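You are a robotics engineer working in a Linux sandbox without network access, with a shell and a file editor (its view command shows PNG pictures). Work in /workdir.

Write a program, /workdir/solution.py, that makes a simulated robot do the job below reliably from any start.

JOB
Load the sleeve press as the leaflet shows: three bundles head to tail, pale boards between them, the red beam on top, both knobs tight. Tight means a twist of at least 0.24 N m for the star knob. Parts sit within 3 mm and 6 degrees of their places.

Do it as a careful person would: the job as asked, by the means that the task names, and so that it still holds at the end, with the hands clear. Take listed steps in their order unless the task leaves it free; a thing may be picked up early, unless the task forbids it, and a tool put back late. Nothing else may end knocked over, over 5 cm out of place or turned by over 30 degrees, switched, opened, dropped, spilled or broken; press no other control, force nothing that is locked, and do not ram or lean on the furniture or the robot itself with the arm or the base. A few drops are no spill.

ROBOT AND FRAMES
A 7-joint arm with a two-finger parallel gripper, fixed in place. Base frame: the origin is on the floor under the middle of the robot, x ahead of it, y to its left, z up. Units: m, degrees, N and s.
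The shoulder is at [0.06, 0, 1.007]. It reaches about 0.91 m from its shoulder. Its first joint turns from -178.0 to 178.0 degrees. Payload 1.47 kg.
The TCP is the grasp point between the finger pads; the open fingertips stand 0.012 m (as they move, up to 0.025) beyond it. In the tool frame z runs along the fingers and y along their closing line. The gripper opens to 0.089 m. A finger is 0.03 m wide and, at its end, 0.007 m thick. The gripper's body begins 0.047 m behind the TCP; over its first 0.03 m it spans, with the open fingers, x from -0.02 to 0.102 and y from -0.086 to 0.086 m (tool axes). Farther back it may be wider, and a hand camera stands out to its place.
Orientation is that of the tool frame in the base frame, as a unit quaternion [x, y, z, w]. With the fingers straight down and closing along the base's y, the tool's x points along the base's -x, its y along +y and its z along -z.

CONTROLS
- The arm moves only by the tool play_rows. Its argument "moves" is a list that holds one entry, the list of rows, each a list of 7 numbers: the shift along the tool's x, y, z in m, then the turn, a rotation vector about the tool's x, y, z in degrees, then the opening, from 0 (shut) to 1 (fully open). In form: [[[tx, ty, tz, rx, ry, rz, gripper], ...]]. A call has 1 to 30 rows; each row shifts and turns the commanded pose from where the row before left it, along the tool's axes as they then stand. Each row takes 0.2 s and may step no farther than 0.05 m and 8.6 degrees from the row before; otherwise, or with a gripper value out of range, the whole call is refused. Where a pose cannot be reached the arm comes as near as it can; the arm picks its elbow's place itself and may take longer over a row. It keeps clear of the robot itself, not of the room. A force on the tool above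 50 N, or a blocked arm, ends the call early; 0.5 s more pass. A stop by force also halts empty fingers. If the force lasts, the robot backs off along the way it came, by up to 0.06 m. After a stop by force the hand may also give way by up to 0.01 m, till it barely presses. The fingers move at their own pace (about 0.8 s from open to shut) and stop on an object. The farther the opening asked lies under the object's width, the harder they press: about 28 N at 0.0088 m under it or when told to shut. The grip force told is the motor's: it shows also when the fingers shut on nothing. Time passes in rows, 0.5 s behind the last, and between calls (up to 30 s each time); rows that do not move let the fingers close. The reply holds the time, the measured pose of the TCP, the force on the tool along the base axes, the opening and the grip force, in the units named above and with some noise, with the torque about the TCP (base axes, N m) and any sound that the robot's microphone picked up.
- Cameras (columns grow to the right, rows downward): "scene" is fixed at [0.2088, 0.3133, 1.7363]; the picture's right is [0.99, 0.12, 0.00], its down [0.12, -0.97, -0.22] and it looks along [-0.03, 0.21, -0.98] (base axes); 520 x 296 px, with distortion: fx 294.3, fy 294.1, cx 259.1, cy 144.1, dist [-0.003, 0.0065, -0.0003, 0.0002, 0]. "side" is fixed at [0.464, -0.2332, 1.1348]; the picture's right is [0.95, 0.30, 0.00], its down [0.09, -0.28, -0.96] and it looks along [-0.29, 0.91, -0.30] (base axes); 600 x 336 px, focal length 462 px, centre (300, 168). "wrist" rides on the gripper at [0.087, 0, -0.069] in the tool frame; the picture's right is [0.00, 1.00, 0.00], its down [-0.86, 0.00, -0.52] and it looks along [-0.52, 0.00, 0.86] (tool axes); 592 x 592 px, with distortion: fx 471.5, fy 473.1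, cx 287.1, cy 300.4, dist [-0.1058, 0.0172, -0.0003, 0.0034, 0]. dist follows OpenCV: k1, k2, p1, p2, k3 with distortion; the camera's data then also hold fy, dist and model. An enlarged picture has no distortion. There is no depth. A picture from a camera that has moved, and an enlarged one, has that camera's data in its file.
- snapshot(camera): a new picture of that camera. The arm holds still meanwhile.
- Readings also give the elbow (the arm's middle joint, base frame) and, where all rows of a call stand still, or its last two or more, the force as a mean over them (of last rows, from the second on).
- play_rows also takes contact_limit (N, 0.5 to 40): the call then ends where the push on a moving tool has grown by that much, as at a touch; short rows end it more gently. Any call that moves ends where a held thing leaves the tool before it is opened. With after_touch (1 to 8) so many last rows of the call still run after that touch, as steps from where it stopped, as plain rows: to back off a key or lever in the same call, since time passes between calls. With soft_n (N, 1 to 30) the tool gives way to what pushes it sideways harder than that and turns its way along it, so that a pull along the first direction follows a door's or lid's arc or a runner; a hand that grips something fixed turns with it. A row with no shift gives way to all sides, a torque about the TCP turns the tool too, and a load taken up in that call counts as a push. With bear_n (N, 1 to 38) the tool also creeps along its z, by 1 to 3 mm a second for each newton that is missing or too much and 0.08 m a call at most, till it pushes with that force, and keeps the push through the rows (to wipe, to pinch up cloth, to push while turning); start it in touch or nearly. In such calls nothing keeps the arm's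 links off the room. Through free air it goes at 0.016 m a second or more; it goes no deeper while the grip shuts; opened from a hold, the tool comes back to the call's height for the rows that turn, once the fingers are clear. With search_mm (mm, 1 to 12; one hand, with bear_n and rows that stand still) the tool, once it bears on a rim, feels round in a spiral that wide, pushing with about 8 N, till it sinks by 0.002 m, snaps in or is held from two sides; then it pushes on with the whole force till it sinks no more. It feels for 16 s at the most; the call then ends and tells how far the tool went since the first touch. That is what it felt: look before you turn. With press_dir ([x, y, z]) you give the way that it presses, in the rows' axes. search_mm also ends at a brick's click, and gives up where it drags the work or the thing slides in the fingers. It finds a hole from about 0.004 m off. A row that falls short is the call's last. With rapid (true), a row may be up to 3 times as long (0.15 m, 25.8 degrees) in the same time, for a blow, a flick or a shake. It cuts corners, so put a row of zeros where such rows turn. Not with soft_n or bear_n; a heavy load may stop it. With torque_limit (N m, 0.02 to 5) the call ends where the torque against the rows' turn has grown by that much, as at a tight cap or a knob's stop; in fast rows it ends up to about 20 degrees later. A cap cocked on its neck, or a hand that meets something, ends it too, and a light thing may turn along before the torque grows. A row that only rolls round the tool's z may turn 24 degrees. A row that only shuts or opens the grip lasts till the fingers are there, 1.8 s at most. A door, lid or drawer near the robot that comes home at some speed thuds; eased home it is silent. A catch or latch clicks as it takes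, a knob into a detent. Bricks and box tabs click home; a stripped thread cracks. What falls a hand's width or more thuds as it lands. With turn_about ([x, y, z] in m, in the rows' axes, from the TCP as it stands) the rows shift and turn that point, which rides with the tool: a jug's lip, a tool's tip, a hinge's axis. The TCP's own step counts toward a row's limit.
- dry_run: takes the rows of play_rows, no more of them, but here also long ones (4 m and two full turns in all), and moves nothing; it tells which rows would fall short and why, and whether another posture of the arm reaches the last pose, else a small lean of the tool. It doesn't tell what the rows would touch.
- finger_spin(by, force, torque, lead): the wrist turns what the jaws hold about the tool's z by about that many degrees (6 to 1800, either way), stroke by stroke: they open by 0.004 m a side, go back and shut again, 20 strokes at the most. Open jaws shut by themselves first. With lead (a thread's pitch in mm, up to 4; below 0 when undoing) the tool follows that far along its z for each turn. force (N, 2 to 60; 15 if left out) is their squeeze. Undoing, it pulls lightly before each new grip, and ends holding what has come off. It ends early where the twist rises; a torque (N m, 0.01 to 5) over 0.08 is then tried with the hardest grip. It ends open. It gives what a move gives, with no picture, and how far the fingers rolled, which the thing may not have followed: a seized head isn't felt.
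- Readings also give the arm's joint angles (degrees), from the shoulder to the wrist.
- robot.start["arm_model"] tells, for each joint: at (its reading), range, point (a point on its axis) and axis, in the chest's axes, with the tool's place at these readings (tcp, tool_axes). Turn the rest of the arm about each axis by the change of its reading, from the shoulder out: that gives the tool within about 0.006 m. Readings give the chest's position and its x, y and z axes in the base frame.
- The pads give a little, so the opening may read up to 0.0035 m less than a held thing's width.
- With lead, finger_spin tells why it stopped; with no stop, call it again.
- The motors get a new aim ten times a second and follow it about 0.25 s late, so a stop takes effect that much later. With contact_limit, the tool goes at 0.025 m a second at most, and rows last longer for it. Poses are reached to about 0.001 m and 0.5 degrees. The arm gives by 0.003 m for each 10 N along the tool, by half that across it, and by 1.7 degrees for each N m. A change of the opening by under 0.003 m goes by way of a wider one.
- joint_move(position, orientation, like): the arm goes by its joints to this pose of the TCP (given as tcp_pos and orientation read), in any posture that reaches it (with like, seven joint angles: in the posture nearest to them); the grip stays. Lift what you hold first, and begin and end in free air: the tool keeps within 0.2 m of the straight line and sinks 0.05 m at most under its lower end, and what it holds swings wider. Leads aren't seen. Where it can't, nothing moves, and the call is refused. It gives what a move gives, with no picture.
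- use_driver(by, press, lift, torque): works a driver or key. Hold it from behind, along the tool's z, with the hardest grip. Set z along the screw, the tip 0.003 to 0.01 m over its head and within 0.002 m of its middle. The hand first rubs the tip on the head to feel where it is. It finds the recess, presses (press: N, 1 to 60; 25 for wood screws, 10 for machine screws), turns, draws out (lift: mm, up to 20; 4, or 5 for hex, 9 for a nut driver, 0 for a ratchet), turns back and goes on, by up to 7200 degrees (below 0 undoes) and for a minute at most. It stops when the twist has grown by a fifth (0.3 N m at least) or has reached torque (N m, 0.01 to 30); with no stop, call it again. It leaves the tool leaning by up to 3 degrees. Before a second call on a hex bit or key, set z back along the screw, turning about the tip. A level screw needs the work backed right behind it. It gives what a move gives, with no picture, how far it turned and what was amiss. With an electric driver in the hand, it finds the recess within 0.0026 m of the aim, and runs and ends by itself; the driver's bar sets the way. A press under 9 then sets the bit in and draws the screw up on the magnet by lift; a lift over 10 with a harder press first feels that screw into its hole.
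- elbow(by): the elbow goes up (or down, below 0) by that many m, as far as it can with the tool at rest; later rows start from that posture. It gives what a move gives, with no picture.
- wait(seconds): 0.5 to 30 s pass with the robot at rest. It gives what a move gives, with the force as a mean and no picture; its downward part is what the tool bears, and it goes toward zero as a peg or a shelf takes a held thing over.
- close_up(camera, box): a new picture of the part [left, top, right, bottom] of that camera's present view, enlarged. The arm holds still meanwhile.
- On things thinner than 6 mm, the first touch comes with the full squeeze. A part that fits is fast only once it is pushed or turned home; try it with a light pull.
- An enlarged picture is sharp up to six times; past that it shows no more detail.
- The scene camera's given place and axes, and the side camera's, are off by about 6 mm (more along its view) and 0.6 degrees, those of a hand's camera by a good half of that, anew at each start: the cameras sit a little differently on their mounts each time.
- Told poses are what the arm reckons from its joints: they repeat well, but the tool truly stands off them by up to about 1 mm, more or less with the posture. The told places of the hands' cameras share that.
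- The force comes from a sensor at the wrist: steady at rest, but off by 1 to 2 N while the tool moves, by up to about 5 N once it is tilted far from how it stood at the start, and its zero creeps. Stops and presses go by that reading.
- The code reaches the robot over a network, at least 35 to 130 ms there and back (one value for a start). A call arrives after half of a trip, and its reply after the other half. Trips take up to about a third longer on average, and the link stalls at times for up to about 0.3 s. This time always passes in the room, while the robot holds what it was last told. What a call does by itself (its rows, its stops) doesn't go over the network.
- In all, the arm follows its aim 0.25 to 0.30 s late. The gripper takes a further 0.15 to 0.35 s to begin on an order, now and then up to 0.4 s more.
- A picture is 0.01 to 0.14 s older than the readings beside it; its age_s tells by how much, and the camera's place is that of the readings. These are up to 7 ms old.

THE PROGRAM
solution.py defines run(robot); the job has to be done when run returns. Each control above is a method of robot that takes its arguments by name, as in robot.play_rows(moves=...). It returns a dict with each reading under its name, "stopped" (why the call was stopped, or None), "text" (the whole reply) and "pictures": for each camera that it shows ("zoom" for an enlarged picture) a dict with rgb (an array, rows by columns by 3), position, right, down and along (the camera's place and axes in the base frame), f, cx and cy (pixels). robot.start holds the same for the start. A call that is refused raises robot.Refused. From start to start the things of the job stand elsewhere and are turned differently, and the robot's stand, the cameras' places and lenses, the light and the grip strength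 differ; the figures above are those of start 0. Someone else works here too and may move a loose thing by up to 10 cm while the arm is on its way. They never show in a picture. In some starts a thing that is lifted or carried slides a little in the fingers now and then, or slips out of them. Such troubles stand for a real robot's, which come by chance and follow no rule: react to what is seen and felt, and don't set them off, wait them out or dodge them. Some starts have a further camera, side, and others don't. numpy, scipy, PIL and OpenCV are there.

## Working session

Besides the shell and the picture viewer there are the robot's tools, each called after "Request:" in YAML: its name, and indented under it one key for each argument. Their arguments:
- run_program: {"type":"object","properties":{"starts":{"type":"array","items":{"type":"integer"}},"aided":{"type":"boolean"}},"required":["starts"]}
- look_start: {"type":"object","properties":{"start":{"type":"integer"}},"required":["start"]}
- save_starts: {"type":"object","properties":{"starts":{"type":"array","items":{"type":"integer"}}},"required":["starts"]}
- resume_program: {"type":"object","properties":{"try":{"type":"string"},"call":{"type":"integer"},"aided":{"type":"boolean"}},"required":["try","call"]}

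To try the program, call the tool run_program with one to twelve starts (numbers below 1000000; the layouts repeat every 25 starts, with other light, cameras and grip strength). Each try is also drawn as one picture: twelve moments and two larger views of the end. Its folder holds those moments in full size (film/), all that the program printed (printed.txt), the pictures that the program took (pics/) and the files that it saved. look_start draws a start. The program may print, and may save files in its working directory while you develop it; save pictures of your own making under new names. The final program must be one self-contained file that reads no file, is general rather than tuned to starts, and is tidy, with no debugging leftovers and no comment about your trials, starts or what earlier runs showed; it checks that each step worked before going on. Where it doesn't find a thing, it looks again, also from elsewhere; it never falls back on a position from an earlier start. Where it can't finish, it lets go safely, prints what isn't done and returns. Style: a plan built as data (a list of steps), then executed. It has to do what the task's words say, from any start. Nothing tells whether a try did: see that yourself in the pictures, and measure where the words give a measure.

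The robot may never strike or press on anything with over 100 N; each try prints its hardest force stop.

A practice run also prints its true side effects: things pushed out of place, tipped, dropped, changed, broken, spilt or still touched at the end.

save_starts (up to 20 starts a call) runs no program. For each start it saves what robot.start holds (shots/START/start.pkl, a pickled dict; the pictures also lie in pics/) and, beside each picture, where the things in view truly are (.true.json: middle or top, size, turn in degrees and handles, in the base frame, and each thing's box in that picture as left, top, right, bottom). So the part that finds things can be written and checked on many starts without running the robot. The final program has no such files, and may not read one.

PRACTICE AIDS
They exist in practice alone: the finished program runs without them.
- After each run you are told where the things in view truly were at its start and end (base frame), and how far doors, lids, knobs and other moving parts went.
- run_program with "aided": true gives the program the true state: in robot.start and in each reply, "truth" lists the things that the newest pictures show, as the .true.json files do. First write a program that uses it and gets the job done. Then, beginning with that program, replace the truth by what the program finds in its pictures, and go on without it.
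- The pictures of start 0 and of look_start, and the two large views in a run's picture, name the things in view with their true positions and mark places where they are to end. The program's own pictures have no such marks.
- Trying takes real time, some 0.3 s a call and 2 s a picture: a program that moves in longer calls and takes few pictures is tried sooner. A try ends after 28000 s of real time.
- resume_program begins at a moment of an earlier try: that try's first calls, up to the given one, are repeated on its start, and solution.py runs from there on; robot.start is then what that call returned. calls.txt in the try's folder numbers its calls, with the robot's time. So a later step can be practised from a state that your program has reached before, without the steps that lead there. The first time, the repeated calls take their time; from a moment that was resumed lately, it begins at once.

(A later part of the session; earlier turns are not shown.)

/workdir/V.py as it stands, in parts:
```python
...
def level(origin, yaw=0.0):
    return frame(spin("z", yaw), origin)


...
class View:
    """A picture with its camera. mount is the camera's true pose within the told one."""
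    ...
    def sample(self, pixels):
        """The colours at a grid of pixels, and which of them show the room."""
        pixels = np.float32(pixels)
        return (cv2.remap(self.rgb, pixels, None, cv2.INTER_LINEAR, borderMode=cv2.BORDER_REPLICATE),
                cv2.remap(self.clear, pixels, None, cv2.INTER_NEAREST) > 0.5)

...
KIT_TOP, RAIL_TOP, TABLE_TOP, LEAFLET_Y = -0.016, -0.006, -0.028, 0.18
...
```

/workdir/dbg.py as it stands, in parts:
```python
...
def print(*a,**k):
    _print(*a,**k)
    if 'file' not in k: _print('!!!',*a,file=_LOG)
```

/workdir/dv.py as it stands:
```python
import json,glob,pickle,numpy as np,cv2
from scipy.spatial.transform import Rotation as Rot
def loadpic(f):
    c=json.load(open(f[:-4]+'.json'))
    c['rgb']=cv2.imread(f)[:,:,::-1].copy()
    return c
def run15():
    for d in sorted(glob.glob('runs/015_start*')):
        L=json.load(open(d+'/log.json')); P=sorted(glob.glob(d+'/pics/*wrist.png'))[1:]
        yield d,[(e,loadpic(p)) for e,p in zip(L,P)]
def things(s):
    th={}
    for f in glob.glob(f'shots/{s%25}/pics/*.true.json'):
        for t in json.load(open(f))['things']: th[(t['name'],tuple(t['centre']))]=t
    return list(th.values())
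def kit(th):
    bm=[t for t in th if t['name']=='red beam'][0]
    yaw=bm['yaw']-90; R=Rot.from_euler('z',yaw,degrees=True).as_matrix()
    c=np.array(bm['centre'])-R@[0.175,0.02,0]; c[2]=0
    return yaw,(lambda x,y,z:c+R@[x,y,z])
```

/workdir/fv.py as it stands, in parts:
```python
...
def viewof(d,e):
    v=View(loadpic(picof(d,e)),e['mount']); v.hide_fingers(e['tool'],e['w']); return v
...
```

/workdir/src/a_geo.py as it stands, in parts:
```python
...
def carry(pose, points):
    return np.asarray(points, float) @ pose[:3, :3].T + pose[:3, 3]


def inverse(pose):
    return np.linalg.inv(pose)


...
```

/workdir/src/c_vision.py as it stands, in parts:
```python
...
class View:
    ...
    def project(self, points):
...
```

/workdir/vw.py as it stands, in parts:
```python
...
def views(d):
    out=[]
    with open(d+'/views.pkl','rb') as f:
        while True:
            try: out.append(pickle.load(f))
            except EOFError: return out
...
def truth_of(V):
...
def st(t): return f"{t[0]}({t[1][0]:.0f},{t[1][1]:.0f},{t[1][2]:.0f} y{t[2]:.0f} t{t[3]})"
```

```bash
cd /workdir && cat build.sh mkinj.sh inject.py dbg.py vw.py t15.py t16.py t8.py sm.py show.sh fv.py; ls runs | tail -40; nproc
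```

```text
#!/bin/bash
cd /workdir; cat src/[a-e]_*.py > V.py; cp V.py solution.py
[ "$1" = final ] || cat dbg.py >> solution.py
python3 -c "import ast;ast.parse(open('solution.py').read())"
#!/bin/bash
# mkinj.sh 'settings' : solution.py with induced drops
cd /workdir; ./build.sh; cat inject.py >> solution.py; echo "$1" >> solution.py

# ---- dev: induced drops
import zlib as _z, json as _js
_R=[None]; _DONE={}
_bo=Job.bring_over
def _truth(job,tag):
    out=[]
    for t in job.arm.reply.get('truth') or []:
        if any(n in t['name'] for n in('bundle','pressing','beam','knob')):
            c=carry(inverse(job.press),t['centre'])*1000
            out.append(f"{t['name'].split()[-1]}({c[0]:.0f},{c[1]:.0f},{c[2]:.0f} y{wrap(t['yaw']-yaw_of(job.press)):.0f} t{t['tilt']})")
    _p('TRUTH',tag,*out)
_lk=Job.look
def _look(self):
    r=self.arm.robot.snapshot(camera='wrist'); _N[0]+=1; _p(f"  {_N[0]} snapshot wrist")
    view=View(r['pictures']['wrist'],self.mount); view.hide_fingers(self.arm.pose,self.arm.width)
    _TR[:]=r.get('truth') or []
    with open('views.pkl','ab') as f: _pk.dump(dict(n=_N[0],who=[_sys._getframe(i).f_code.co_name for i in (1,2,3)],told=view.told,mount=view.mount,tool=self.arm.pose,w=self.arm.width,press=self.press,truth=list(_TR),stack=[(t.kind.name,t.pose) for t in self.stack],knobs={s:t.pose for s,t in self.knobs.items()},loose=[(t.kind.name,t.pose) for t in self.loose]),f)
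    return view
_TR=[]
Job.look=_look
def _drop(self,place):
    arm=self.arm; kind=self.held.kind
    if _R[0] is None: _R[0]=np.random.default_rng(_z.crc32(arm.robot.start['pictures']['wrist']['rgb'].tobytes()))
    key=(len(self.stack),len(self.knobs))
    if key not in _DONE:
        _DONE[key]=1
        if _R[0].random()<P_DROP[kind.name]:
            goal=at_height(place@inverse(self.held.pose),self.travel_height)
            arm.rise_to(self.travel_height)
            poses=arm.path(goal,0.03); u=_R[0].random()*U_MAX; k=int(u*len(poses))
            if k>3: arm.play(poses[:k-3]); poses=poses[k-3:]; k=3
            poses=poses[:k+4]
            rows=[[*map(float,step_between(a,b)),0.0 if i<k-1 else (kind.width+0.02)/FULL_OPENING] for i,(a,b) in enumerate(zip([arm.aim,*poses],poses))]
            arm.do('play_rows',moves=[rows]); arm.opening=FULL_OPENING; self.held=None
            arm.do('wait',seconds=2)
            _p('DROP',kind.name,round(u,2),_ft(arm.pose)); _DONE['new']=1
            raise Setback(f"injected drop of the {kind.name}")
    return _bo(self,place)
Job.bring_over=_drop
_lp=Job.list_parts
def _list(self,views):
    _lp(self,views)
    if _DONE.get('new'):
        for t in _TR: _SEEN[(t['name'],tuple(t['centre']))]=t
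_SEEN={}
Job.list_parts=_list
_sv=Job.survey
def _survey(self):
    _SEEN.clear()
    if not _DONE.get('new'): return _sv(self)
    self.look_from(*OVERVIEWS[0])
    for t in _TR: _SEEN[(t['name'],tuple(t['centre']))]=t
    try: _sv(self)
    finally:
        _DONE['new']=0
        self.arm.reply=dict(self.arm.reply,truth=[t for t in _SEEN.values()]); _truth(self,'')
    if EXTRA:
        for t in list(_SEEN.values()):
            if t['tilt']>2 and any(n in t['name'] for n in('bundle','pressing','beam','knob')):
                x,y,_=carry(inverse(self.press),t['centre'])
                for h,ti in((30,25),(90,10),(150,25),(210,20)):
                    try: self.look_from(x,y,h,ti,0.25 if 'knob' in t['name'] else 0.3)
                    except Setback as s: _p('extra view',s)
Job.survey=_survey
PLAN[:]=[s for s in PLAN if not s[0].startswith(('run the','tighten','check'))]


# ---- dev hooks
import time as _t, sys as _sys, pickle as _pk
_FN=[0]
_LOG=open('dbg.txt','w',buffering=1); _J=[None]
def _p(*a): print(*a,file=_LOG)
def _f(pose):
    j=_J[0]
    if j is not None and j.press is not None: pose=inverse(j.press)@pose
    e=Rotation.from_matrix(pose[:3,:3]).as_euler('ZYX',degrees=True)
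    return '[%.1f %.1f %.1f | %.1f p%.1f r%.1f]'%(*pose[:3,3]*1000,*e)
def _ft(pose):
    j=_J[0]
    if j is not None and j.press is not None: pose=inverse(j.press)@pose
    return '[%.1f %.1f %.1f | h%.1f t%.1f]'%(*pose[:3,3]*1000,heading_of(pose),np.degrees(np.arcsin(pose[2,0])))
_init=Job.__init__
def _i(self,robot): _init(self,robot); _J[0]=self
Job.__init__=_i
_do=Arm.do; _N=[0]
_STD=('clock','tcp_pos','orientation','contact_force','wrist_torque','grip_width','finger_force','joint angles','elbow','chest position','chest axes','mean force','stops so far',"joints allow a turn about the tool's z of",'truth')
def _d(self,control,**k):
    try: return _do(self,control,**k)
    finally:
        _N[0]+=1; r=self.reply
        ex=' / '.join(l for l in r['text'].split('\n') if l.split(':')[0] not in _STD)
        f=_sys._getframe(1); names=[]
        while f and len(names)<4: names.append(f.f_code.co_name); f=f.f_back
        names=[n for n in names if n not in('play','_w','<listcomp>')]
        kk={a:(round(float(b),2) if isinstance(b,float) else b) for a,b in k.items() if a not in('moves','position','orientation','like')}
        ex=ex.replace('the force on the tool changed by as much as was asked; the commanded pose now lies on the row\'s line, as far along as the tool got','TOUCH')
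        if control!='snapshot':
            _p(f"  {_N[0]} t{r['clock']:.0f} {'<'.join(names[:3])} {len(k['moves'][0]) if 'moves' in k else control} {kk or ''} {_ft(self.pose)} w{r['grip_width']*1000:.1f} F{r['contact_force']} J{np.round(r['joint angles']).astype(int).tolist()} S{stretch(self.pose):.3f} {ex[:260]}")
Arm.do=_d
_pic=Arm.picture
def _pc(self,cam):
    r=_pic(self,cam); _N[0]+=1
    d=(inverse(self.pose)@View(r).told)[:3,3]*1000
    _p(f"  {_N[0]} snapshot {cam} {d.round(1) if cam=='wrist' else ''}"); return r
Arm.picture=_pc
def _wrap(name,show):
    f=getattr(Job,name)
    def _w(self,*a,**k):
        r=f(self,*a,**k); _p('>',name,show(self,r,*a)); return r
    setattr(Job,name,_w)
    for i,s in enumerate(PLAN):
        if s[1] is f: PLAN[i]=(s[0],_w,*s[2:])
_wrap('measure_press',lambda s,r:f"press {(s.press[:3,3]*1000).round(1)} {yaw_of(s.press):.2f} mount {(s.mount[:3,3]*1000).round(1)} {Rotation.from_matrix(s.mount[:3,:3]).as_rotvec(degrees=True).round(2)}")
_wrap('list_parts',lambda s,r,v:' '.join(t.kind.name+_f(t.pose) for t in s.loose))
_wrap('follow',lambda s,r,t:f"{t.kind.name} {_f(t.pose)} off {r*1000:.1f}")
_wrap('measure_held',lambda s,r:f"{s.held.kind.name} {_f(s.arm.pose@s.held.pose)} in hand {(s.held.pose[:3,3]*1000).round(1)}")
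_wrap('lower',lambda s,r,p:f"short {r*1000:.1f} {_f(s.arm.pose@s.held.pose)}")
_wrap('leave_knob',lambda s,r,side:f"{_f(s.knobs[side].pose)} above {s.above_stack(s.knobs[side])*1000:.1f}")
_wrap('turn_knob',lambda s,r,side,a:f"{side} by {a:.0f} -> {r} above {s.above_stack(s.knobs[side])*1000:.1f}")
_fit=fit
def fit(views,kind,guess,*a,**k):
    view=views[0]; r=_fit(views,kind,guess,*a,**k); n=_sys._getframe(1).f_code.co_name
    if len(views)>1 or n in('sightings','joint_fit'): return r
    if n not in('detect','<listcomp>','<genexpr>') or (n!='<genexpr>' and kind is KNOB and 'leave_knob' in (_sys._getframe(2).f_code.co_name,_sys._getframe(3).f_code.co_name)):
        j=_J[0]; _FN[0]+=1
        _p(f"    fit#{_FN[0]} {n} {kind.name} {_f(r.pose)} {r.seen:.2f}/{r.match:.2f}")
        with open('fits.pkl','ab') as f: _pk.dump(dict(i=_FN[0],n=n,told=view.told,mount=view.mount,kind=kind.name,guess=guess,a=a,pose=r.pose,tool=j.arm.pose,w=j.arm.width,press=j.press),f)
    return r
_co=carry_out
def carry_out(job,name,*a):
    _p('=====',name); return _co(job,name,*a)
_print=print
def print(*a,**k):
    _print(*a,**k)
    if 'file' not in k: _print('!!!',*a,file=_LOG)
from fv import *
def views(d):
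    out=[]
    with open(d+'/views.pkl','rb') as f:
        while True:
            try: out.append(pickle.load(f))
            except EOFError: return out
def rd(r): return glob.glob('runs/'+r+'*')[0]
def truth_of(V):
    T={}
    for e in V:
        for t in e['truth']:
            if any(n in t['name'] for n in('bundle','pressing','beam','knob')):
                k={'bundle':'bundle','board':'board','beam':'beam','knob':'knob'}[t['name'].split()[-1]]
                c=carry(inverse(e['press']),t['centre'])*1000
                if not any(k==a and np.linalg.norm(c-b)<3 for a,b,_,_ in T.values()): T[len(T)]=(k,c,wrap(t['yaw']-yaw_of(e['press'])),t['tilt'])
    return list(T.values())
def st(t): return f"{t[0]}({t[1][0]:.0f},{t[1][1]:.0f},{t[1][2]:.0f} y{t[2]:.0f} t{t[3]})"
from vw import *
import time
SUP={BUNDLE:3,BOARD:2,BEAM:1,KNOB:2}
def centre(kind,pose,press): return carry(inverse(press),carry(pose,(0,0,-kind.size[2]/2)))*1000
def sets():
    for d in sorted(glob.glob('runs/028*')):
        V=views(d)[-9:]; yield d,V[:6],truth_of(V)
if __name__=='__main__':
  for d,V,T in sets():
    press=V[0]['press']; vs=[viewof(d,e) for e in V]; t0=time.time(); print(d)
    for kind in SUP:
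        found=[]; n=0
        for view in vs:
            eye,along=view.pose[:3,3],view.pose[:3,2]; top=press[2,3]-0.010+kind.size[2]
            for g in candidates(view,kind,eye+along*(top-eye[2])/along[2],0.22,SUP[kind]+1):
                if any(gap(g,s.pose)<0.015 and s.match>0.8 for s in found) or sum(s.match>0.8 for s in found)>=SUP[kind]: continue
                best=None
                for dz in (0,0.012,0.024):
                    s=fit(vs,kind,view.slid_to(g,top+dz),FALLEN,(16,12,6,3,3)); n+=1
                    if best is None or s.match>best.match: best=s
                    if s.match>0.8: break
                found.append(best)
        keep=[]
        for s in sorted(found,key=lambda s:-s.match):
            if not any(gap(s.pose,k.pose)<0.015 for k in keep) and s.match>0.35: keep.append(s)
        out=[]
        for s in keep:
            c=centre(kind,s.pose,press); t=min((t for t in T if t[0]==kind.name),key=lambda t:np.linalg.norm(t[1]-c),default=None)
            if t is None or np.linalg.norm(t[1]-c)>15: out.append(f"FALSE({c[0]:.0f},{c[1]:.0f}) m{s.match:.2f}"); continue
            out.append(f"[e{np.linalg.norm(t[1]-c):.1f} t{t[3]}/{slant_of(s.pose):.0f} m{s.match:.2f}]")
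        print('  ',kind.name,n,*out)
    print('   %.0fs'%(time.time()-t0))
from t15 import *
def bodies(press,things):
    B=[carry(press@level(top),slab(size[0],size[1],top[2]-KIT_TOP)) for top,size in FIXTURES[2:]]
    return B+[carry(p,s) for k,p in things for s in k.solids]
def ring(press,x0,x1,y0,y1,z): return carry(press,border([(x0,y0),(x1,y0),(x1,y1),(x0,y1),(x0,y0)],GREY,spacing=.02,z=z)[:,:3])
def tp(press,t):
    k=KINDS[t[0]]; return k,press@level(t[1]/1000+[0,0,k.size[2]/2],t[2])
cases=[(d,V,T) for d,V,T in sets()]
d=rd('027_start1002'); V=[e for e in views(d) if 'survey' in e['who']][:6]; cases.append((d,V,truth_of(V)))
for d,V,T in cases:
    press=V[0]['press']; vs=[viewof(d,e) for e in V]
    for t in T:
        if not((t[0]=='knob' and t[1][2]>-100) or t[3]>40 and t[0]!='knob'): continue
        t0=time.time(); k=KINDS[t[0]]
        R=[Remainder(v,ring(press,-.31,.31,-.2,.14,KIT_TOP),ring(press,-.42,.42,-.225,.17,TABLE_TOP),bodies(press,[tp(press,o) for o in T if o is not t])) for v in vs]
        spot=carry(press,(t[1][0]/1000+.003,t[1][1]/1000-.003,KIT_TOP)); R=[r for r in R if r.at(spot[None]+0.01*UP)[0]!=0]
        c,q,pose=fit_silhouette(R,k,spot); z=inverse(press)@pose
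        print(d[-4:],st(t),len(R),'->',centre(k,pose,press).round(0),'slant %.0f az %.0f cover %.0f q %.2f %.1fs'%(slant_of(pose),np.degrees(np.arctan2(z[1,2],z[0,2])),c,q,time.time()-t0))
from dv import *
from V import *
import time
class R: start=pickle.load(open('shots/0/start.pkl','rb'))
for s in range(25):
    th=things(s); yaw,K=kit(th); j=Job(R()); j.press=level(K(0,0,.768),yaw)
    for t in th:
        k={'yellow':BUNDLE,'pale':BOARD,'red':BEAM,'star':KNOB}.get(t['name'].split()[0])
        if k: j.loose.append(Thing(k,level([*t['centre'][:2],t['foot_top_z'][1]],t['yaw'])))
    out=[]; t0=time.time()
    for kind,y in ((BUNDLE,0),(BOARD,0),(BUNDLE,180),(BOARD,0),(BUNDLE,0),(BEAM,0),(KNOB,-1),(KNOB,1)):
        h=sum(t.kind.size[2] for t in j.stack)+kind.size[2]
        places=[j.press@level((0,0,h),t) for t in np.arange(y,y+360,kind.period)] if kind is not KNOB else [shifted(j.rod_top(y),.021*UP)]
        parts=sorted((p for p in j.loose if p.kind is kind),key=j.precedence)
        for i,p in enumerate(parts):
            g=j.plan_grip(p,places)
            if g: break
        if g:
            tk,pt=p.pose@g.tool,g.place@g.tool
            out.append(f"{kind.name[:2]}{i or ''} {wrap(heading_of(tk)-yaw):.0f}>{wrap(heading_of(pt)-yaw):.0f} t{np.degrees(np.arcsin(tk[2,0])):.0f} {g.tool[0,3]*1000:.0f},{g.tool[2,3]*1000:.0f}{'n' if g.opening-kind.width<.01 else ''}")
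        else: out.append(kind.name+' NONE '+str(bool(j.plan_grip(p,j.rests(p)))))
        j.loose.remove(p)
        if kind is not KNOB: j.stack.append(Thing(kind,places[0]))
    print(s,' | '.join(out),round(time.time()-t0,1))
"""compact summary of run folders: python3 sm.py 025"""
import sys,glob,re
for d in sorted(glob.glob('runs/'+sys.argv[1]+'*')):
    L=open(d+'/dbg.txt').read().split('\n'); print('##',d)
    placed=[]; step=''
    for i,l in enumerate(L):
        if l.startswith('====='): step=l[6:]
        if l.startswith('> follow') and i+1<len(L) and L[i+1].startswith('=====') :
            m=re.search(r'\[(\S+) (\S+) (\S+) \| (\S+)',l); placed.append(f"({m[1]},{m[2]},{m[3]}|{m[4]})")
    print(' placed',*placed)
    print(' short',*[l.split()[3] for l in L if l.startswith('> lower')])
    sp=[]
    for l in L:
        if 'finger_spin' in l:
            r=re.search(r'rolled: (\S+)',l); st='A' if 'asked for' in l else (re.search(r'about (\S+)',l) or [0,'S' if 'stopped' in l else ''])[1]
            sp.append(f"{'L' if '[-' in l.split('}')[1][:3] else 'R'}{float(r[1]):.0f}{':'+st if st else ''}" if r else l[:200])
    print(' spins',*sp)
    print(' knob z',*[re.search(r'\[\S+ \S+ (\S+)',L[i-1])[1] for i,l in enumerate(L) if l.startswith('> leave_knob') and '[' in L[i-1]],'| unwinds',sum('joint_move' in l for l in L),'| settles',sum('settle' in l for l in L),'| min match',min(float(l.rsplit('/',1)[1]) for l in L if 'fit#' in l))
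    for i,l in enumerate(L):
        if l.startswith('!!!') and 'loaded' not in l: print(' line',i+1,l)
#!/bin/bash
# show.sh RUN from to [width] : compact log lines
d=$(ls -d runs/$1*|head -1)
sed -n "$2,$3p" $d/dbg.txt | grep -v ' snapshot ' | sed -e 's/ J\[[^]]*\]//; s/ S0\.[0-9]*//; s/move<travel<travel/trav/; s/the force on the tool changed by as much as was asked; the calls* ends* here/TOUCH/' | cut -c1-${4:-170}
"""python3 fv.py RUN i j k ... : overlay of logged fits"""
import sys,pickle
from dv import *
from V import *
from t1 import overlay,grid
KINDS={k.name:k for k in (BED,BUNDLE,BOARD,BEAM,KNOB,ROD)}
def fits(d):
    out=[]
    with open(d+'/fits.pkl','rb') as f:
        while True:
            try: out.append(pickle.load(f))
            except EOFError: return out
_C={}
def picof(d,e):
    if d not in _C: _C[d]=[(f,np.array(json.load(open(f))['position'])) for f in sorted(glob.glob(d+'/pics/*wrist.json'))]
    f=min(_C[d],key=lambda a:np.linalg.norm(a[1]-e['told'][:3,3]))[0]
    return f[:-5]+'.png'
def viewof(d,e):
    v=View(loadpic(picof(d,e)),e['mount']); v.hide_fingers(e['tool'],e['w']); return v
if __name__=='__main__':
    d=glob.glob('runs/'+sys.argv[1]+'*')[0]; F={e['i']:e for e in fits(d)}
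    ims=[overlay(viewof(d,F[int(i)]),[(KINDS[F[int(i)]['kind']],F[int(i)]['pose'])]) for i in sys.argv[2:]]
    grid(ims,min(3,len(ims)),'/tmp/m.png')
022_start43
022_start45
022_start46
022_start7
023_start26
023_start43
023_start7
024_start26
025_start20
025_start31
025_start43
025_start8
026_start1001
026_start1002
026_start1003
026_start1005
026_start1007
026_start1009
026_start1010
026_start1011
026_start1012
026_start1013
026_start1014
026_start1021
027_start1001
027_start1002
027_start1003
027_start1005
027_start1009
027_start1012
027_start1013
027_start1021
028_start1001
028_start1002
028_start1003
028_start1005
028_start1009
028_start1012
028_start1013
028_start1021
2
```

```bash
cd /workdir && for d in runs/02[2-6]*; do grep -n -B2 "slipped out\|left the tool" $d/dbg.txt | grep -v "^--" | grep "left the tool" | sed -e 's/ J\[[^]]*\]//; s/ S0\.[0-9]*//' | cut -c1-200 | sed "s#^#${d#runs/} #"; done
```

```text
025_start43 170:  106 t158 move<travel<travel 14  [-152.6 21.5 157.1 | h130.3 t20.5] w0.0 F[1.5, 0.7, 0.9] heard: thud / stopped in row 8: the held thing left the tool; the commanded pose is now the measured one
025_start8 307:  188 t263 move<travel<travel 13  [-2.7 11.8 156.4 | h108.3 t2.9] w0.0 F[-3.6, 1.7, -1.4] heard: thud / stopped in row 11: the held thing left the tool; the commanded pose is now the measured one
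026_start1005 48:  34 t62 move<travel<travel 10  [-75.7 -63.6 156.3 | h-179.1 t12.9] w0.0 F[3.1, -1.9, 0.4] heard: thud / stopped in row 7: the held thing left the tool; the commanded pose is now the measured one
026_start1005 110:  72 t118 move<rise_to<travel 8  [-177.8 40.3 158.7 | h90.0 t20.7] w0.0 F[0.2, 0.1, 0.4] stopped in row 8: the held thing left the tool; the commanded pose is now the measured one
026_start1005 136:  90 t148 move<rise_to<travel 8  [-178.0 53.4 132.7 | h91.3 t25.5] w0.0 F[0.3, 0.9, 1.6] stopped in row 7: the held thing left the tool; the commanded pose is now the measured one
026_start1007 316:  198 t269 move<rise_to<travel 8  [174.6 52.4 157.5 | h90.0 t7.9] w0.0 F[-0.4, 0.0, -0.4] heard: thud / stopped in row 8: the held thing left the tool; the commanded pose is now the measured one
026_start1010 394:  243 t464 move<rise_to<travel 9  [260.2 -28.9 128.2 | h73.1 t0.5] w0.0 F[0.7, 0.1, 2.3] stopped in row 7: the held thing left the tool; the commanded pose is now the measured one
026_start1012 274:  167 t239 move<rise_to<travel 8  [176.2 50.6 44.2 | h89.5 t8.4] w0.0 F[-0.1, 0.2, 2.3] stopped in row 2: the held thing left the tool; the commanded pose is now the measured one
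026_start1014 86:  56 t98 move<rise_to<travel 8  [-177.6 40.6 150.3 | h90.0 t20.3] w0.0 F[-0.1, 0.5, 0.9] stopped in row 8: the held thing left the tool; the commanded pose is now the measured one
026_start1014 111:  73 t131 move<rise_to<travel 8  [-177.9 48.4 157.3 | h90.1 t19.9] w0.0 F[0.3, 0.1, 0.0] heard: thud / stopped in row 8: the held thing left the tool; the commanded pose is now the measured one
```

```bash
cd /workdir && for d in runs/027* runs/028*; do echo "## $d"; grep "DROP\|TRUTH\|^!!!" $d/dbg.txt | cut -c1-330; done
```

```text
## runs/027_start1001
DROP board 0.16 [-104.6 21.4 156.7 | h131.5 t20.4]
!!! lay the first board: injected drop of the board
TRUTH  bundle(-0,1,10 y0 t0) board(-262,20,-1 y90 t0) bundle(-0,-148,-6 y-2 t0) board(-147,17,2 y104 t5) bundle(190,-148,-6 y4 t0) beam(175,20,2 y90 t0) knob(277,-37,-6 y66 t0) knob(272,66,-6 y-46 t0)
!!! lay the first board: no board can be gripped
!!! lay the first board: no board can be gripped
!!! Not done: lay the first board; lay the second bundle, wide end to the left; lay the second board; lay the third bundle, wide end to the right; lay the red beam; set a knob on the left rod; set a knob on the right rod; take the hand away
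## runs/027_start1002
DROP bundle 0.49 [-17.4 -16.9 157.2 | h-179.7 t13.0]
!!! lay the first bundle, wide end to the right: injected drop of the bundle
TRUTH  bundle(-59,-74,5 y-4 t90) board(-262,19,-1 y90 t0) bundle(-10,-121,-6 y-18 t0) board(-177,19,-1 y90 t0) bundle(190,-149,-6 y4 t0) beam(175,19,2 y90 t0) knob(260,-30,-6 y0 t0) knob(265,44,-6 y33 t0)
!!! lay the first bundle, wide end to the right: the fingers met something beside the bundle
DROP board 0.39 [-69.1 12.2 157.3 | h152.3 t20.2]
!!! lay the first board: injected drop of the board
TRUTH  bundle(-58,-74,5 y-2 t90) board(-262,19,-1 y90 t0) bundle(-11,-125,-6 y-15 t0) board(-174,-38,6 y104 t166) bundle(-1,0,10 y0 t0) beam(175,19,2 y90 t0) knob(260,-30,-6 y0 t0) knob(265,44,-6 y33 t0)
!!! lay the first board: the fingers met something beside the board
!!! lay the first board: the fingers met something beside the board
!!! Not done: lay the first board; lay the second bundle, wide end to the left; lay the second board; lay the third bundle, wide end to the right; lay the red beam; set a knob on the left rod; set a knob on the right rod; take the hand away
## runs/027_start1003
DROP bundle 0.37 [-37.8 -33.2 156.9 | h-179.5 t13.3]
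!!! lay the first bundle, wide end to the right: injected drop of the bundle
TRUTH  bundle(-112,-93,14 y4 t0) board(-261,21,-1 y90 t0) bundle(7,-123,-6 y-35 t0) board(-177,21,-1 y90 t0) bundle(190,-148,-6 y4 t0) beam(176,21,2 y90 t0) knob(275,-10,-6 y-58 t0) knob(260,55,-6 y-0 t0)
DROP board 0.3 [-132.6 19.2 157.0 | h138.6 t19.8]
!!! lay the first board: injected drop of the board
TRUTH  bundle(0,1,10 y-0 t0) board(-188,11,9 y114 t0) bundle(7,-123,-6 y-35 t0) board(-177,21,-1 y91 t0) bundle(190,-148,-6 y4 t0) beam(176,21,2 y90 t0) knob(275,-10,-6 y-58 t0) knob(260,55,-6 y-0 t0)
DROP bundle 0.07 [6.3 -95.8 157.4 | h110.1 t13.2]
!!! lay the second bundle, wide end to the left: injected drop of the bundle
TRUTH  bundle(0,1,10 y-0 t0) board(-1,1,25 y180 t0) bundle(11,-123,-6 y-42 t0) board(-184,19,-1 y91 t0) bundle(190,-148,-6 y4 t0) beam(176,21,2 y90 t0) knob(275,-10,-6 y-58 t0) knob(260,55,-6 y-0 t0)
DROP board 0.49 [-58.5 8.9 156.9 | h159.3 t20.2]
!!! lay the second board: injected drop of the board
TRUTH  bundle(0,1,10 y-0 t0) board(-1,0,25 y180 t0) bundle(-1,-3,40 y180 t0) board(-13,92,-3 y168 t171) bundle(190,-148,-6 y4 t0) beam(176,21,2 y90 t0) knob(275,-10,-6 y-58 t0) knob(260,55,-6 y-0 t0)
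!!! lay the second board: no board can be gripped
!!! lay the second board: no board can be gripped
!!! Not done: lay the second board; lay the third bundle, wide end to the right; lay the red beam; set a knob on the left rod; set a knob on the right rod; take the hand away
## runs/027_start1005
DROP bundle 0.39 [-38.3 -32.8 157.1 | h-179.2 t13.0]
!!! lay the first bundle, wide end to the right: injected drop of the bundle
TRUTH  bundle(-111,-86,14 y9 t0) board(-263,20,-1 y90 t0) bundle(-14,-129,-6 y-26 t0) board(-178,21,-1 y90 t0) bundle(189,-147,-6 y4 t0) beam(174,21,2 y90 t0) knob(259,-30,-6 y0 t0) knob(259,56,-6 y0 t0)
!!! lay the first board: the part slipped out of the fingers
DROP board 0.28 [-131.8 19.2 156.9 | h138.5 t20.1]
!!! lay the second board: injected drop of the board
TRUTH  bundle(-1,1,10 y0 t0) board(-202,12,-1 y110 t0) bundle(-2,0,40 y-180 t0) board(-3,1,25 y-180 t0) bundle(189,-147,-6 y4 t0) beam(174,21,2 y90 t0) knob(259,-30,-6 y0 t0) knob(259,56,-6 y0 t0)
DROP bundle 0.1 [109.2 -82.3 157.3 | h-177.8 t12.9]
!!! lay the third bundle, wide end to the right: injected drop of the bundle
TRUTH  bundle(-1,1,10 y0 t0) board(-1,1,55 y-180 t0) bundle(-2,0,40 y-180 t0) board(-3,1,25 y-180 t0) bundle(157,-124,-6 y-1 t0) beam(174,21,2 y90 t0) knob(259,-30,-6 y0 t0) knob(259,56,-6 y0 t0)
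!!! lay the third bundle, wide end to the right: no bundle can be gripped
!!! lay the third bundle, wide end to the right: no bundle can be gripped
!!! Not done: lay the third bundle, wide end to the right; lay the red beam; set a knob on the left rod; set a knob on the right rod; take the hand away
## runs/027_start1009
!!! lay the first board: the part slipped out of the fingers
!!! lay the first board: the part slipped out of the fingers
!!! lay the first board: the part slipped out of the fingers
!!! Not done: lay the first board; lay the second bundle, wide end to the left; lay the second board; lay the third bundle, wide end to the right; lay the red beam; set a knob on the left rod; set a knob on the right rod; take the hand away
## runs/027_start1012
DROP bundle 0.44 [-18.9 -18.4 156.6 | h-179.4 t13.2]
!!! lay the first bundle, wide end to the right: injected drop of the bundle
TRUTH  bundle(-91,-77,5 y4 t9) board(-262,20,-1 y90 t0) bundle(19,-148,-6 y55 t0) board(-177,20,-1 y90 t0) bundle(190,-148,-6 y4 t0) beam(175,19,2 y90 t0) knob(254,-46,-6 y156 t0) knob(239,49,-6 y-66 t0)
DROP board 0.01 [-129.7 27.2 157.4 | h117.8 t20.2]
!!! lay the first board: injected drop of the board
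TRUTH  bundle(-88,-75,-6 y3 t0) board(-262,20,-1 y90 t0) bundle(-0,1,10 y-0 t0) board(-154,18,4 y99 t4) bundle(190,-148,-6 y4 t0) beam(175,19,2 y90 t0) knob(254,-46,-6 y156 t0) knob(239,49,-6 y-66 t0)
!!! lay the first board: the board can't be made out in the fingers
!!! lay the first board: the part slipped out of the fingers
!!! Not done: lay the first board; lay the second bundle, wide end to the left; lay the second board; lay the third bundle, wide end to the right; lay the red beam; set a knob on the left rod; set a knob on the right rod; take the hand away
## runs/027_start1013
DROP bundle 0.44 [-19.3 -18.6 157.7 | h-179.9 t13.0]
!!! lay the first bundle, wide end to the right: injected drop of the bundle
TRUTH  bundle(-105,-86,7 y3 t10) board(-263,20,-1 y90 t0) bundle(-1,-149,-6 y-2 t0) board(-178,20,-1 y90 t0) bundle(190,-149,-6 y4 t0) beam(174,20,2 y90 t0) knob(265,-16,-6 y-73 t0) knob(260,54,-6 y-0 t0)
!!! lay the first bundle, wide end to the right: the bundle isn't seen where it was
!!! lay the first bundle, wide end to the right: the bundle isn't seen where it was
!!! Not done: lay the first bundle, wide end to the right; lay the first board; lay the second bundle, wide end to the left; lay the second board; lay the third bundle, wide end to the right; lay the red beam; set a knob on the left rod; set a knob on the right rod; take the hand away
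## runs/027_start1021
DROP bundle 0.3 [-59.0 -49.4 155.9 | h-179.3 t13.2]
!!! lay the first bundle, wide end to the right: injected drop of the bundle
TRUTH  bundle(-127,-124,-6 y28 t0) board(-262,21,-1 y90 t0) bundle(0,-147,-6 y-2 t0) board(-176,21,-1 y90 t0) bundle(190,-148,-6 y4 t0) beam(175,20,2 y90 t0) knob(261,-30,-6 y-0 t0) knob(261,55,-6 y-0 t0)
DROP board 0.06 [-128.4 28.6 156.7 | h117.5 t20.1]
!!! lay the first board: injected drop of the board
TRUTH  bundle(-0,1,10 y-0 t0) board(-262,21,-1 y90 t0) bundle(0,-147,-6 y-2 t0) board(-162,20,-1 y95 t0) bundle(190,-148,-6 y4 t0) beam(175,20,2 y90 t0) knob(261,-30,-6 y-0 t0) knob(261,55,-6 y-0 t0)
!!! lay the first board: the part slipped out of the fingers
DROP bundle 0.2 [-0.6 -98.7 157.4 | h58.7 t12.9]
!!! lay the second bundle, wide end to the left: injected drop of the bundle
TRUTH  bundle(-0,1,10 y-0 t0) board(-262,21,-1 y90 t0) bundle(5,-111,-6 y39 t0) board(0,-0,25 y180 t0) bundle(190,-148,-6 y4 t0) beam(175,20,2 y90 t0) knob(261,-30,-6 y-0 t0) knob(261,55,-6 y-0 t0)
DROP board 0.1 [-167.3 23.6 157.1 | h124.4 t30.1]
!!! lay the second board: injected drop of the board
TRUTH  bundle(-0,1,10 y-0 t0) board(-239,19,-1 y98 t0) bundle(0,-0,40 y180 t0) board(-0,1,25 y180 t0) bundle(190,-148,-6 y4 t0) beam(175,20,2 y90 t0) knob(261,-30,-6 y-0 t0) knob(261,55,-6 y-0 t0)
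DROP bundle 0.15 [88.9 -66.1 157.1 | h-178.3 t13.3]
!!! lay the third bundle, wide end to the right: injected drop of the bundle
TRUTH  bundle(-0,1,10 y-0 t0) board(1,1,55 y180 t0) bundle(0,-0,40 y180 t0) board(-0,1,25 y180 t0) bundle(159,-123,-6 y1 t0) beam(176,21,2 y90 t0) knob(261,-30,-6 y-0 t0) knob(261,55,-6 y-0 t0)
!!! lay the third bundle, wide end to the right: no bundle can be gripped
!!! lay the third bundle, wide end to the right: no bundle can be gripped
!!! Not done: lay the third bundle, wide end to the right; lay the red beam; set a knob on the left rod; set a knob on the right rod; take the hand away
## runs/028_start1001
!!! The press is loaded and both knobs are tight.
## runs/028_start1002
!!! The press is loaded and both knobs are tight.
## runs/028_start1003
!!! The press is loaded and both knobs are tight.
## runs/028_start1005
!!! The press is loaded and both knobs are tight.
## runs/028_start1009
!!! The press is loaded and both knobs are tight.
## runs/028_start1012
!!! The press is loaded and both knobs are tight.
## runs/028_start1013
!!! The press is loaded and both knobs are tight.
## runs/028_start1021
!!! The press is loaded and both knobs are tight.
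```

```bash
cd /workdir && cat > t17.py <<'EOF'
from t15 import *
ims=[]
for d in sorted(glob.glob('runs/028*')):
    V=views(d); T=truth_of(V[-9:])
    print(d,len(V),[st(t) for t in T if t[0]=='knob'])
    for e in V[-9:]:
        print('   ',e['n'],e['who'][:3],(inverse(e['press'])@e['told'])[:3,3].round(2),end='')
    print()
    break
for d in sorted(glob.glob('runs/028*')):
    V=views(d); T=truth_of(V[-9:]); print(d,[st(t) for t in T if t[0]=='knob'])
    for t in T:
        if t[0]!='knob' or t[1][2]<-100: continue
        c=carry(V[-1]['press'],t[1]/1000); row=[]
        for e in V[-9:]:
            v=viewof(d,e); p=v.project(c[None])[0]
            if 30<p[0]<560 and 30<p[1]<560 and v.clear[int(p[1]),int(p[0])]:
                row.append(cv2.resize(cv2.getRectSubPix(np.uint8(np.clip(v.rgb-8,0,255)),(100,100),tuple(map(float,p))),(130,130)))
        row=(row+[np.zeros((130,130,3),np.uint8)]*5)[:5]; ims.append(np.hstack(row))
ims+= [ims[0]*0]*(len(ims)%2)
cv2.imwrite('/tmp/m.png',np.hstack([np.vstack(ims[:len(ims)//2]),np.vstack(ims[len(ims)//2:])])[...,::-1])
EOF
./build.sh; python3 t17.py; cat exp.py | head -50
```

```text
runs/028_start1001 29 ['knob(247,30,-1 y-99 t45)', 'knob(244,-79,-6 y-52 t0)']
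    89 ['look_from', '_scatter', 'carry_out'] [-0.17 -0.06  0.4 ]    91 ['look_from', '_scatter', 'carry_out'] [ 0.17 -0.06  0.4 ]    93 ['look_from', '_scatter', 'carry_out'] [ 0.   -0.14  0.36]    95 ['look_from', '_scatter', 'carry_out'] [-0.31 -0.11  0.36]    97 ['look_from', '_scatter', 'carry_out'] [ 0.33 -0.02  0.36]    99 ['look_from', '_scatter', 'carry_out'] [-0.02  0.09  0.32]    101 ['look_from', '_scatter', 'carry_out'] [0.31 0.04 0.33]    103 ['look_from', '_scatter', 'carry_out'] [ 0.19 -0.17  0.33]    105 ['look_from', '_scatter', 'carry_out'] [-0.19 -0.03  0.33]
runs/028_start1001 ['knob(247,30,-1 y-99 t45)', 'knob(244,-79,-6 y-52 t0)']
runs/028_start1002 ['knob(1769,-20,-753 y-117 t45)', 'knob(239,2,-6 y28 t0)']
runs/028_start1003 ['knob(243,30,-6 y-58 t0)', 'knob(231,-75,-1 y54 t45)']
runs/028_start1005 ['knob(241,-115,-6 y123 t180)', 'knob(239,59,-6 y1 t0)']
runs/028_start1009 ['knob(269,-88,-6 y-112 t0)', 'knob(227,23,-6 y5 t0)']
runs/028_start1012 ['knob(224,-90,-6 y163 t0)', 'knob(264,69,-6 y-57 t0)']
runs/028_start1013 ['knob(1184,449,-751 y38 t90)', 'knob(275,-15,-6 y3 t0)']
runs/028_start1021 ['knob(178,-150,-6 y-170 t0)', 'knob(259,41,-6 y-2 t0)']
def ex(r): return ' / '.join(l for l in r['text'].split('\n') if l.split(':')[0] not in ('clock','tcp_pos','orientation','contact_force','wrist_torque','grip_width','finger_force','joint angles','elbow','chest position','chest axes','mean force',"joints allow a turn about the tool's z of"))
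def kn(robot,cam='side'):
    r=robot.snapshot(camera=cam)
    print('   ',' | '.join(f"{t['name'].split()[-1][:3]} {round(t['centre'][0]*1000)} {round(t['centre'][1]*1000)} {round(t['centre'][2]*1000)} {t['yaw']:.0f}" for t in sorted(r['truth'],key=lambda t:(t['name'][:4]=='star',round(t['centre'][2],2),t['centre'][0])) if t['centre'][2]>0.77 and t['name'][:4] not in ('iron','pres'))); return r['truth']
```

View /tmp/m.png

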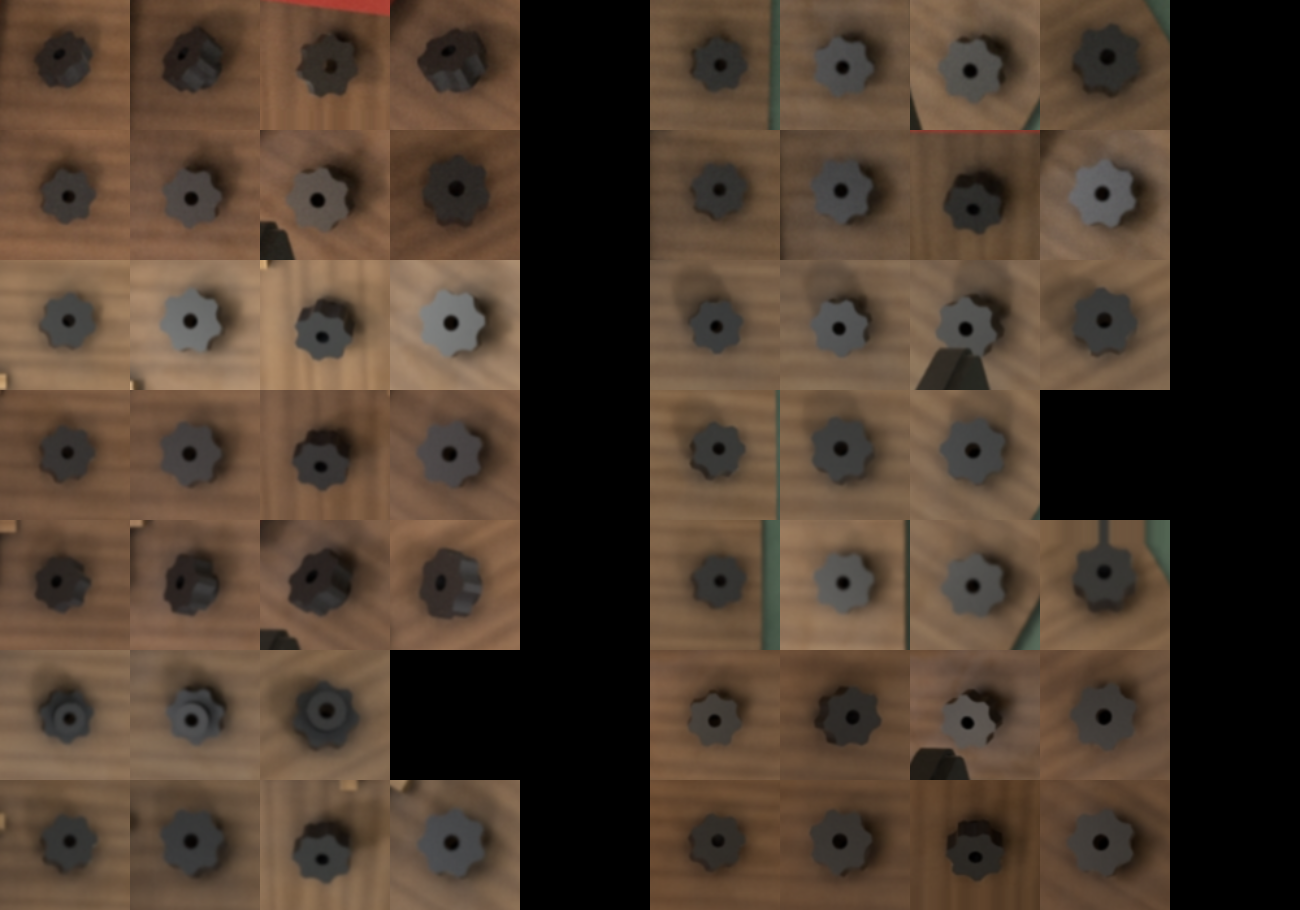

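```bash
cd /workdir && d=$(ls -d runs/027_start1012*); n=$(grep -n "can't be made out" $d/dbg.txt | head -1 | cut -d: -f1); ./show.sh 027_start1012 $((n-32)) $((n+22)) 190
```

```text
TRUTH  bundle(-88,-75,-6 y3 t0) board(-262,20,-1 y90 t0) bundle(-0,1,10 y-0 t0) board(-154,18,4 y99 t4) bundle(190,-148,-6 y4 t0) beam(175,19,2 y90 t0) knob(254,-46,-6 y156 t0) knob(239,49,-
  95 t162 unwind<travel<face joint_move  [169.7 -101.4 297.3 | h90.3 t27.8] w88.8 F[-0.1, 0.3, 0.2] 
  96 t166 trav 15  [-198.0 -13.2 200.8 | h29.8 t24.9] w88.8 F[0.1, -0.2, -0.4] 
  98 t169 trav 12  [-154.8 17.5 208.8 | h89.8 t10.2] w88.8 F[0.1, -0.1, 0.1] 
  100 t170 move<rise_to<unwind 2  [-154.0 17.4 217.0 | h89.8 t10.2] w88.8 F[-0.1, -0.2, -0.1] 
  101 t172 unwind<travel<face joint_move  [-153.9 17.1 217.3 | h89.8 t10.2] w88.8 F[0.0, -0.2, -0.1] 
  102 t175 trav 12  [-107.6 -9.3 200.2 | h150.0 t25.1] w88.8 F[-0.2, 0.0, 0.2] 
  104 t178 trav 11  [-121.7 37.2 204.4 | h-150.0 t20.0] w88.8 F[-0.1, 0.1, 0.0] 
  106 t183 trav 19  [-262.4 41.0 156.3 | h90.0 t19.9] w72.2 F[0.1, -0.3, 0.1] 
  107 t184 trav 3  [-262.1 40.6 113.3 | h90.1 t19.9] w72.2 F[-0.2, -0.2, 0.2] 
    fit#16 follow board [-262.2 19.1 3.9 | 90.0 p-0.2 r-0.0] 1.00/1.00
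> follow board [-262.2 19.2 4.0 | 90.0 p0.0 r0.0] off 1.6
  109 t186 move<pick<fetch 4  [-262.2 39.6 48.3 | h90.1 t19.8] w72.2 F[-0.5, 0.0, 0.0] 
    fit#17 follow board [-262.4 18.9 3.7 | 90.0 p-0.1 r-0.0] 0.66/1.00
> follow board [-262.4 19.0 4.0 | 90.0 p0.0 r0.0] off 0.3
  111 t187 move<pick<fetch 2  [-262.4 39.8 44.0 | h90.1 t19.8] w72.2 F[-0.2, 0.1, -0.2] 
  112 t189 feel<pick<fetch 8 {'contact_limit': 5} [-261.9 39.4 14.0 | h90.1 t20.2] w72.2 F[-0.1, 0.3, 0.1] 
    fit#18 follow board [-262.5 19.0 3.3 | 90.0 p-0.1 r0.0] 0.57/1.00
> follow board [-262.5 19.5 4.0 | 90.0 p0.0 r0.0] off 0.5
  114 t192 grip<pick<fetch 2  [-261.9 39.3 14.2 | h90.1 t20.2] w55.9 F[0.3, -0.1, 0.2] 
  115 t193 move<pick<fetch 5  [-262.1 39.3 26.5 | h90.1 t20.2] w55.9 F[-0.1, 0.0, -1.0] 
  116 t196 move<rise_to<travel 8  [-262.9 39.2 156.3 | h90.1 t20.2] w55.9 F[0.0, -0.2, -0.9] 
  117 t199 trav 14  [-20.5 -0.7 156.8 | h180.0 t20.1] w55.9 F[0.0, 0.0, -0.8] 
    fit#19 measure_held board [-0.6 -0.6 146.4 | 179.9 p0.4 r-0.0] 0.44/0.12
!!! lay the first board: the board can't be made out in the fingers
  119 t202 free_hand<recover<carry_out wait {'seconds': 0.5} [-20.7 -0.8 156.7 | h180.0 t20.1] w55.9 F[0.1, -0.1, -0.8] 
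  120 t205 trav 14  [-262.9 41.0 156.9 | h90.1 t19.8] w55.9 F[0.4, -0.6, -1.1] 
  121 t207 trav 5  [-262.2 40.2 48.2 | h90.2 t19.8] w55.9 F[0.2, 0.0, -0.9] 
  122 t209 feel<lower 9 {'contact_limit': 4} [-262.7 39.5 14.6 | h90.1 t19.9] w55.9 F[-0.1, -0.4, 0.3] stopped in row 9: TOUCH
> lower short 0.9 [-262.7 19.0 4.9 | 90.1 p0.1 r-0.0]
  123 t211 grip<let_go<lay_down 2  [-262.7 39.5 14.6 | h90.1 t19.9] w70.3 F[0.0, 0.0, 0.0] 
  124 t213 move<let_go<lay_down 5  [-262.8 40.5 45.1 | h90.1 t19.9] w70.3 F[0.0, 0.0, 0.0] 
  125 t215 move<rise_to<free_hand 7  [-263.3 40.7 157.7 | h90.1 t19.9] w70.3 F[0.2, 0.2, -0.1] 
  126 t217 trav 9  [-170.0 -102.0 297.6 | h90.3 t27.8] w88.8 F[0.2, 0.2, -0.3] 
  128 t220 trav 13  [169.7 -102.3 297.7 | h89.9 t27.9] w88.8 F[-0.1, 0.0, 0.0] 
> list_parts bundle[189.9 -148.1 4.0 | 4.0 p0.0 r0.0] beam[175.0 20.4 10.0 | 90.0 p0.0 r0.0] knob[253.2 -45.8 5.0 | 58.9 p0.0 r0.0] board[-262.5 20.6 4.0 | 90.0 p0.0 r0.0] board[-154.4 17.7 
  130 t230 unwind<travel<pick joint_move  [169.1 -102.3 297.6 | h89.9 t28.0] w88.8 F[-0.2, 0.0, 0.1] 
  131 t234 trav 17  [-262.4 40.4 158.0 | h89.7 t20.0] w72.2 F[-0.1, 0.1, 0.4] 
  132 t235 trav 3  [-262.5 41.6 113.2 | h89.7 t20.0] w72.2 F[0.0, 0.1, 0.1] 
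    fit#20 follow board [-262.7 19.7 4.1 | 89.9 p-0.1 r0.0] 1.00/1.00
> follow board [-262.7 19.7 4.0 | 89.9 p0.0 r0.0] off 1.0
  134 t237 move<pick<fetch 4  [-262.9 40.1 48.5 | h89.7 t20.0] w72.2 F[0.1, -0.1, -0.1] 
    fit#21 follow board [-262.6 19.6 3.6 | 90.0 p-0.0 r-0.0] 0.66/1.00
```

```bash
cd /workdir && python3 fv.py 027_start1012 18 19 && grep -n "measure_held board" runs/02[56]*/dbg.txt | grep fit | awk '{print $NF}' | sort | uniq -c | sort -k2 | head -30
```

```text
      1 0.42/0.62
      1 0.42/0.66
      1 0.42/0.69
      6 0.42/0.72
      1 0.42/0.75
      1 0.42/0.78
      1 0.42/0.81
      1 0.42/0.84
      3 0.42/0.97
      1 0.42/0.98
     11 0.42/1.00
      1 0.43/0.69
      4 0.43/0.72
      2 0.43/0.75
      2 0.43/0.78
      1 0.43/0.81
      1 0.43/0.88
      1 0.43/0.94
      1 0.43/0.96
      2 0.43/0.97
      3 0.43/0.98
     20 0.43/1.00
      1 0.44/0.66
      2 0.44/0.75
      1 0.44/0.88
      1 0.44/0.96
      1 0.44/0.97
      4 0.44/0.98
      2 0.44/1.00
      1 0.45/0.66
```

View /tmp/m.png

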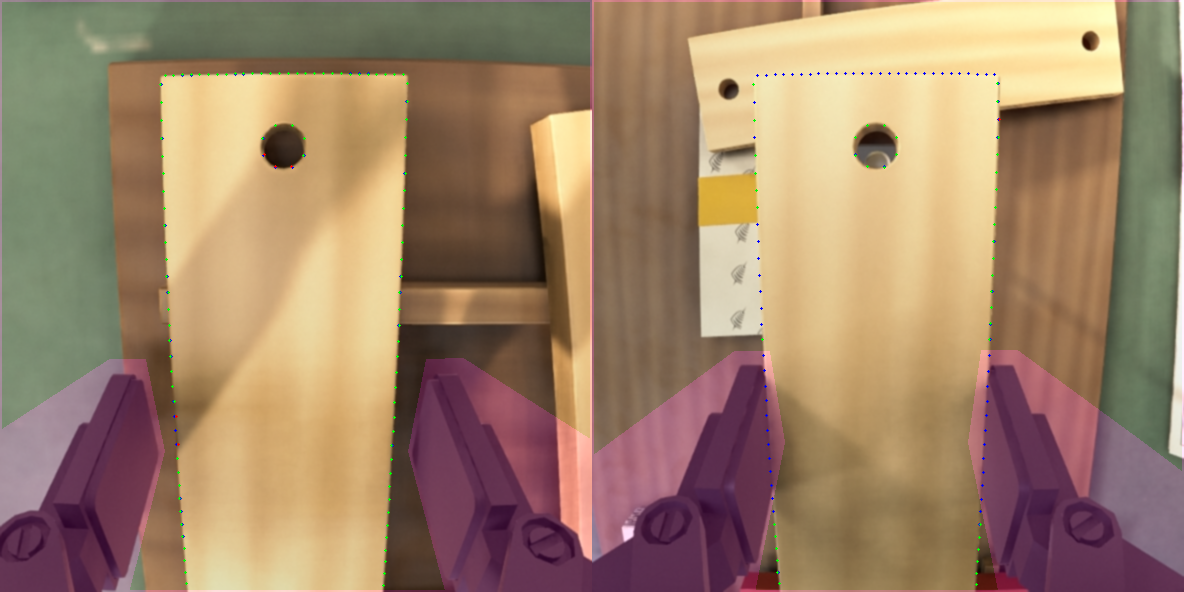

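```bash
cd /workdir && cat dv.py | head -40; cat > t18.py <<'EOF'
from dv import *
from V import *
ims=[]
for s in range(0,25,2):
    th=things(s); yaw,K=kit(th); press=level(K(0,0,.768),yaw)
    st=pickle.load(open(f'shots/{s}/start.pkl','rb')); v=View(st['pictures']['scene'])
    xs,ys=np.meshgrid(np.arange(-700,700,4)/1000,np.arange(400,-400,-4)/1000)
    P=carry(press,np.c_[xs.ravel(),ys.ravel(),np.full(xs.size,TABLE_TOP)])
    rgb,cl=v.sample(v.project(P).reshape(*xs.shape,2)); im=np.uint8(np.clip(rgb*cl[...,None],0,255)).copy()
    cv2.rectangle(im,((700-420)//4,(400-170)//4),((700+420)//4,(400+225)//4),(255,0,0),1); ims.append(im)
ims=ims[:12]
cv2.imwrite('/tmp/m.png',np.vstack([np.hstack(ims[i:i+4]) for i in (0,4,8)])[...,::-1])
EOF
python3 t18.py
```

```text
import json,glob,pickle,numpy as np,cv2
from scipy.spatial.transform import Rotation as Rot
def loadpic(f):
    c=json.load(open(f[:-4]+'.json'))
    c['rgb']=cv2.imread(f)[:,:,::-1].copy()
    return c
def run15():
    for d in sorted(glob.glob('runs/015_start*')):
        L=json.load(open(d+'/log.json')); P=sorted(glob.glob(d+'/pics/*wrist.png'))[1:]
        yield d,[(e,loadpic(p)) for e,p in zip(L,P)]
def things(s):
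    th={}
    for f in glob.glob(f'shots/{s%25}/pics/*.true.json'):
        for t in json.load(open(f))['things']: th[(t['name'],tuple(t['centre']))]=t
    return list(th.values())
def kit(th):
    bm=[t for t in th if t['name']=='red beam'][0]
    yaw=bm['yaw']-90; R=Rot.from_euler('z',yaw,degrees=True).as_matrix()
    c=np.array(bm['centre'])-R@[0.175,0.02,0]; c[2]=0
    return yaw,(lambda x,y,z:c+R@[x,y,z])
```

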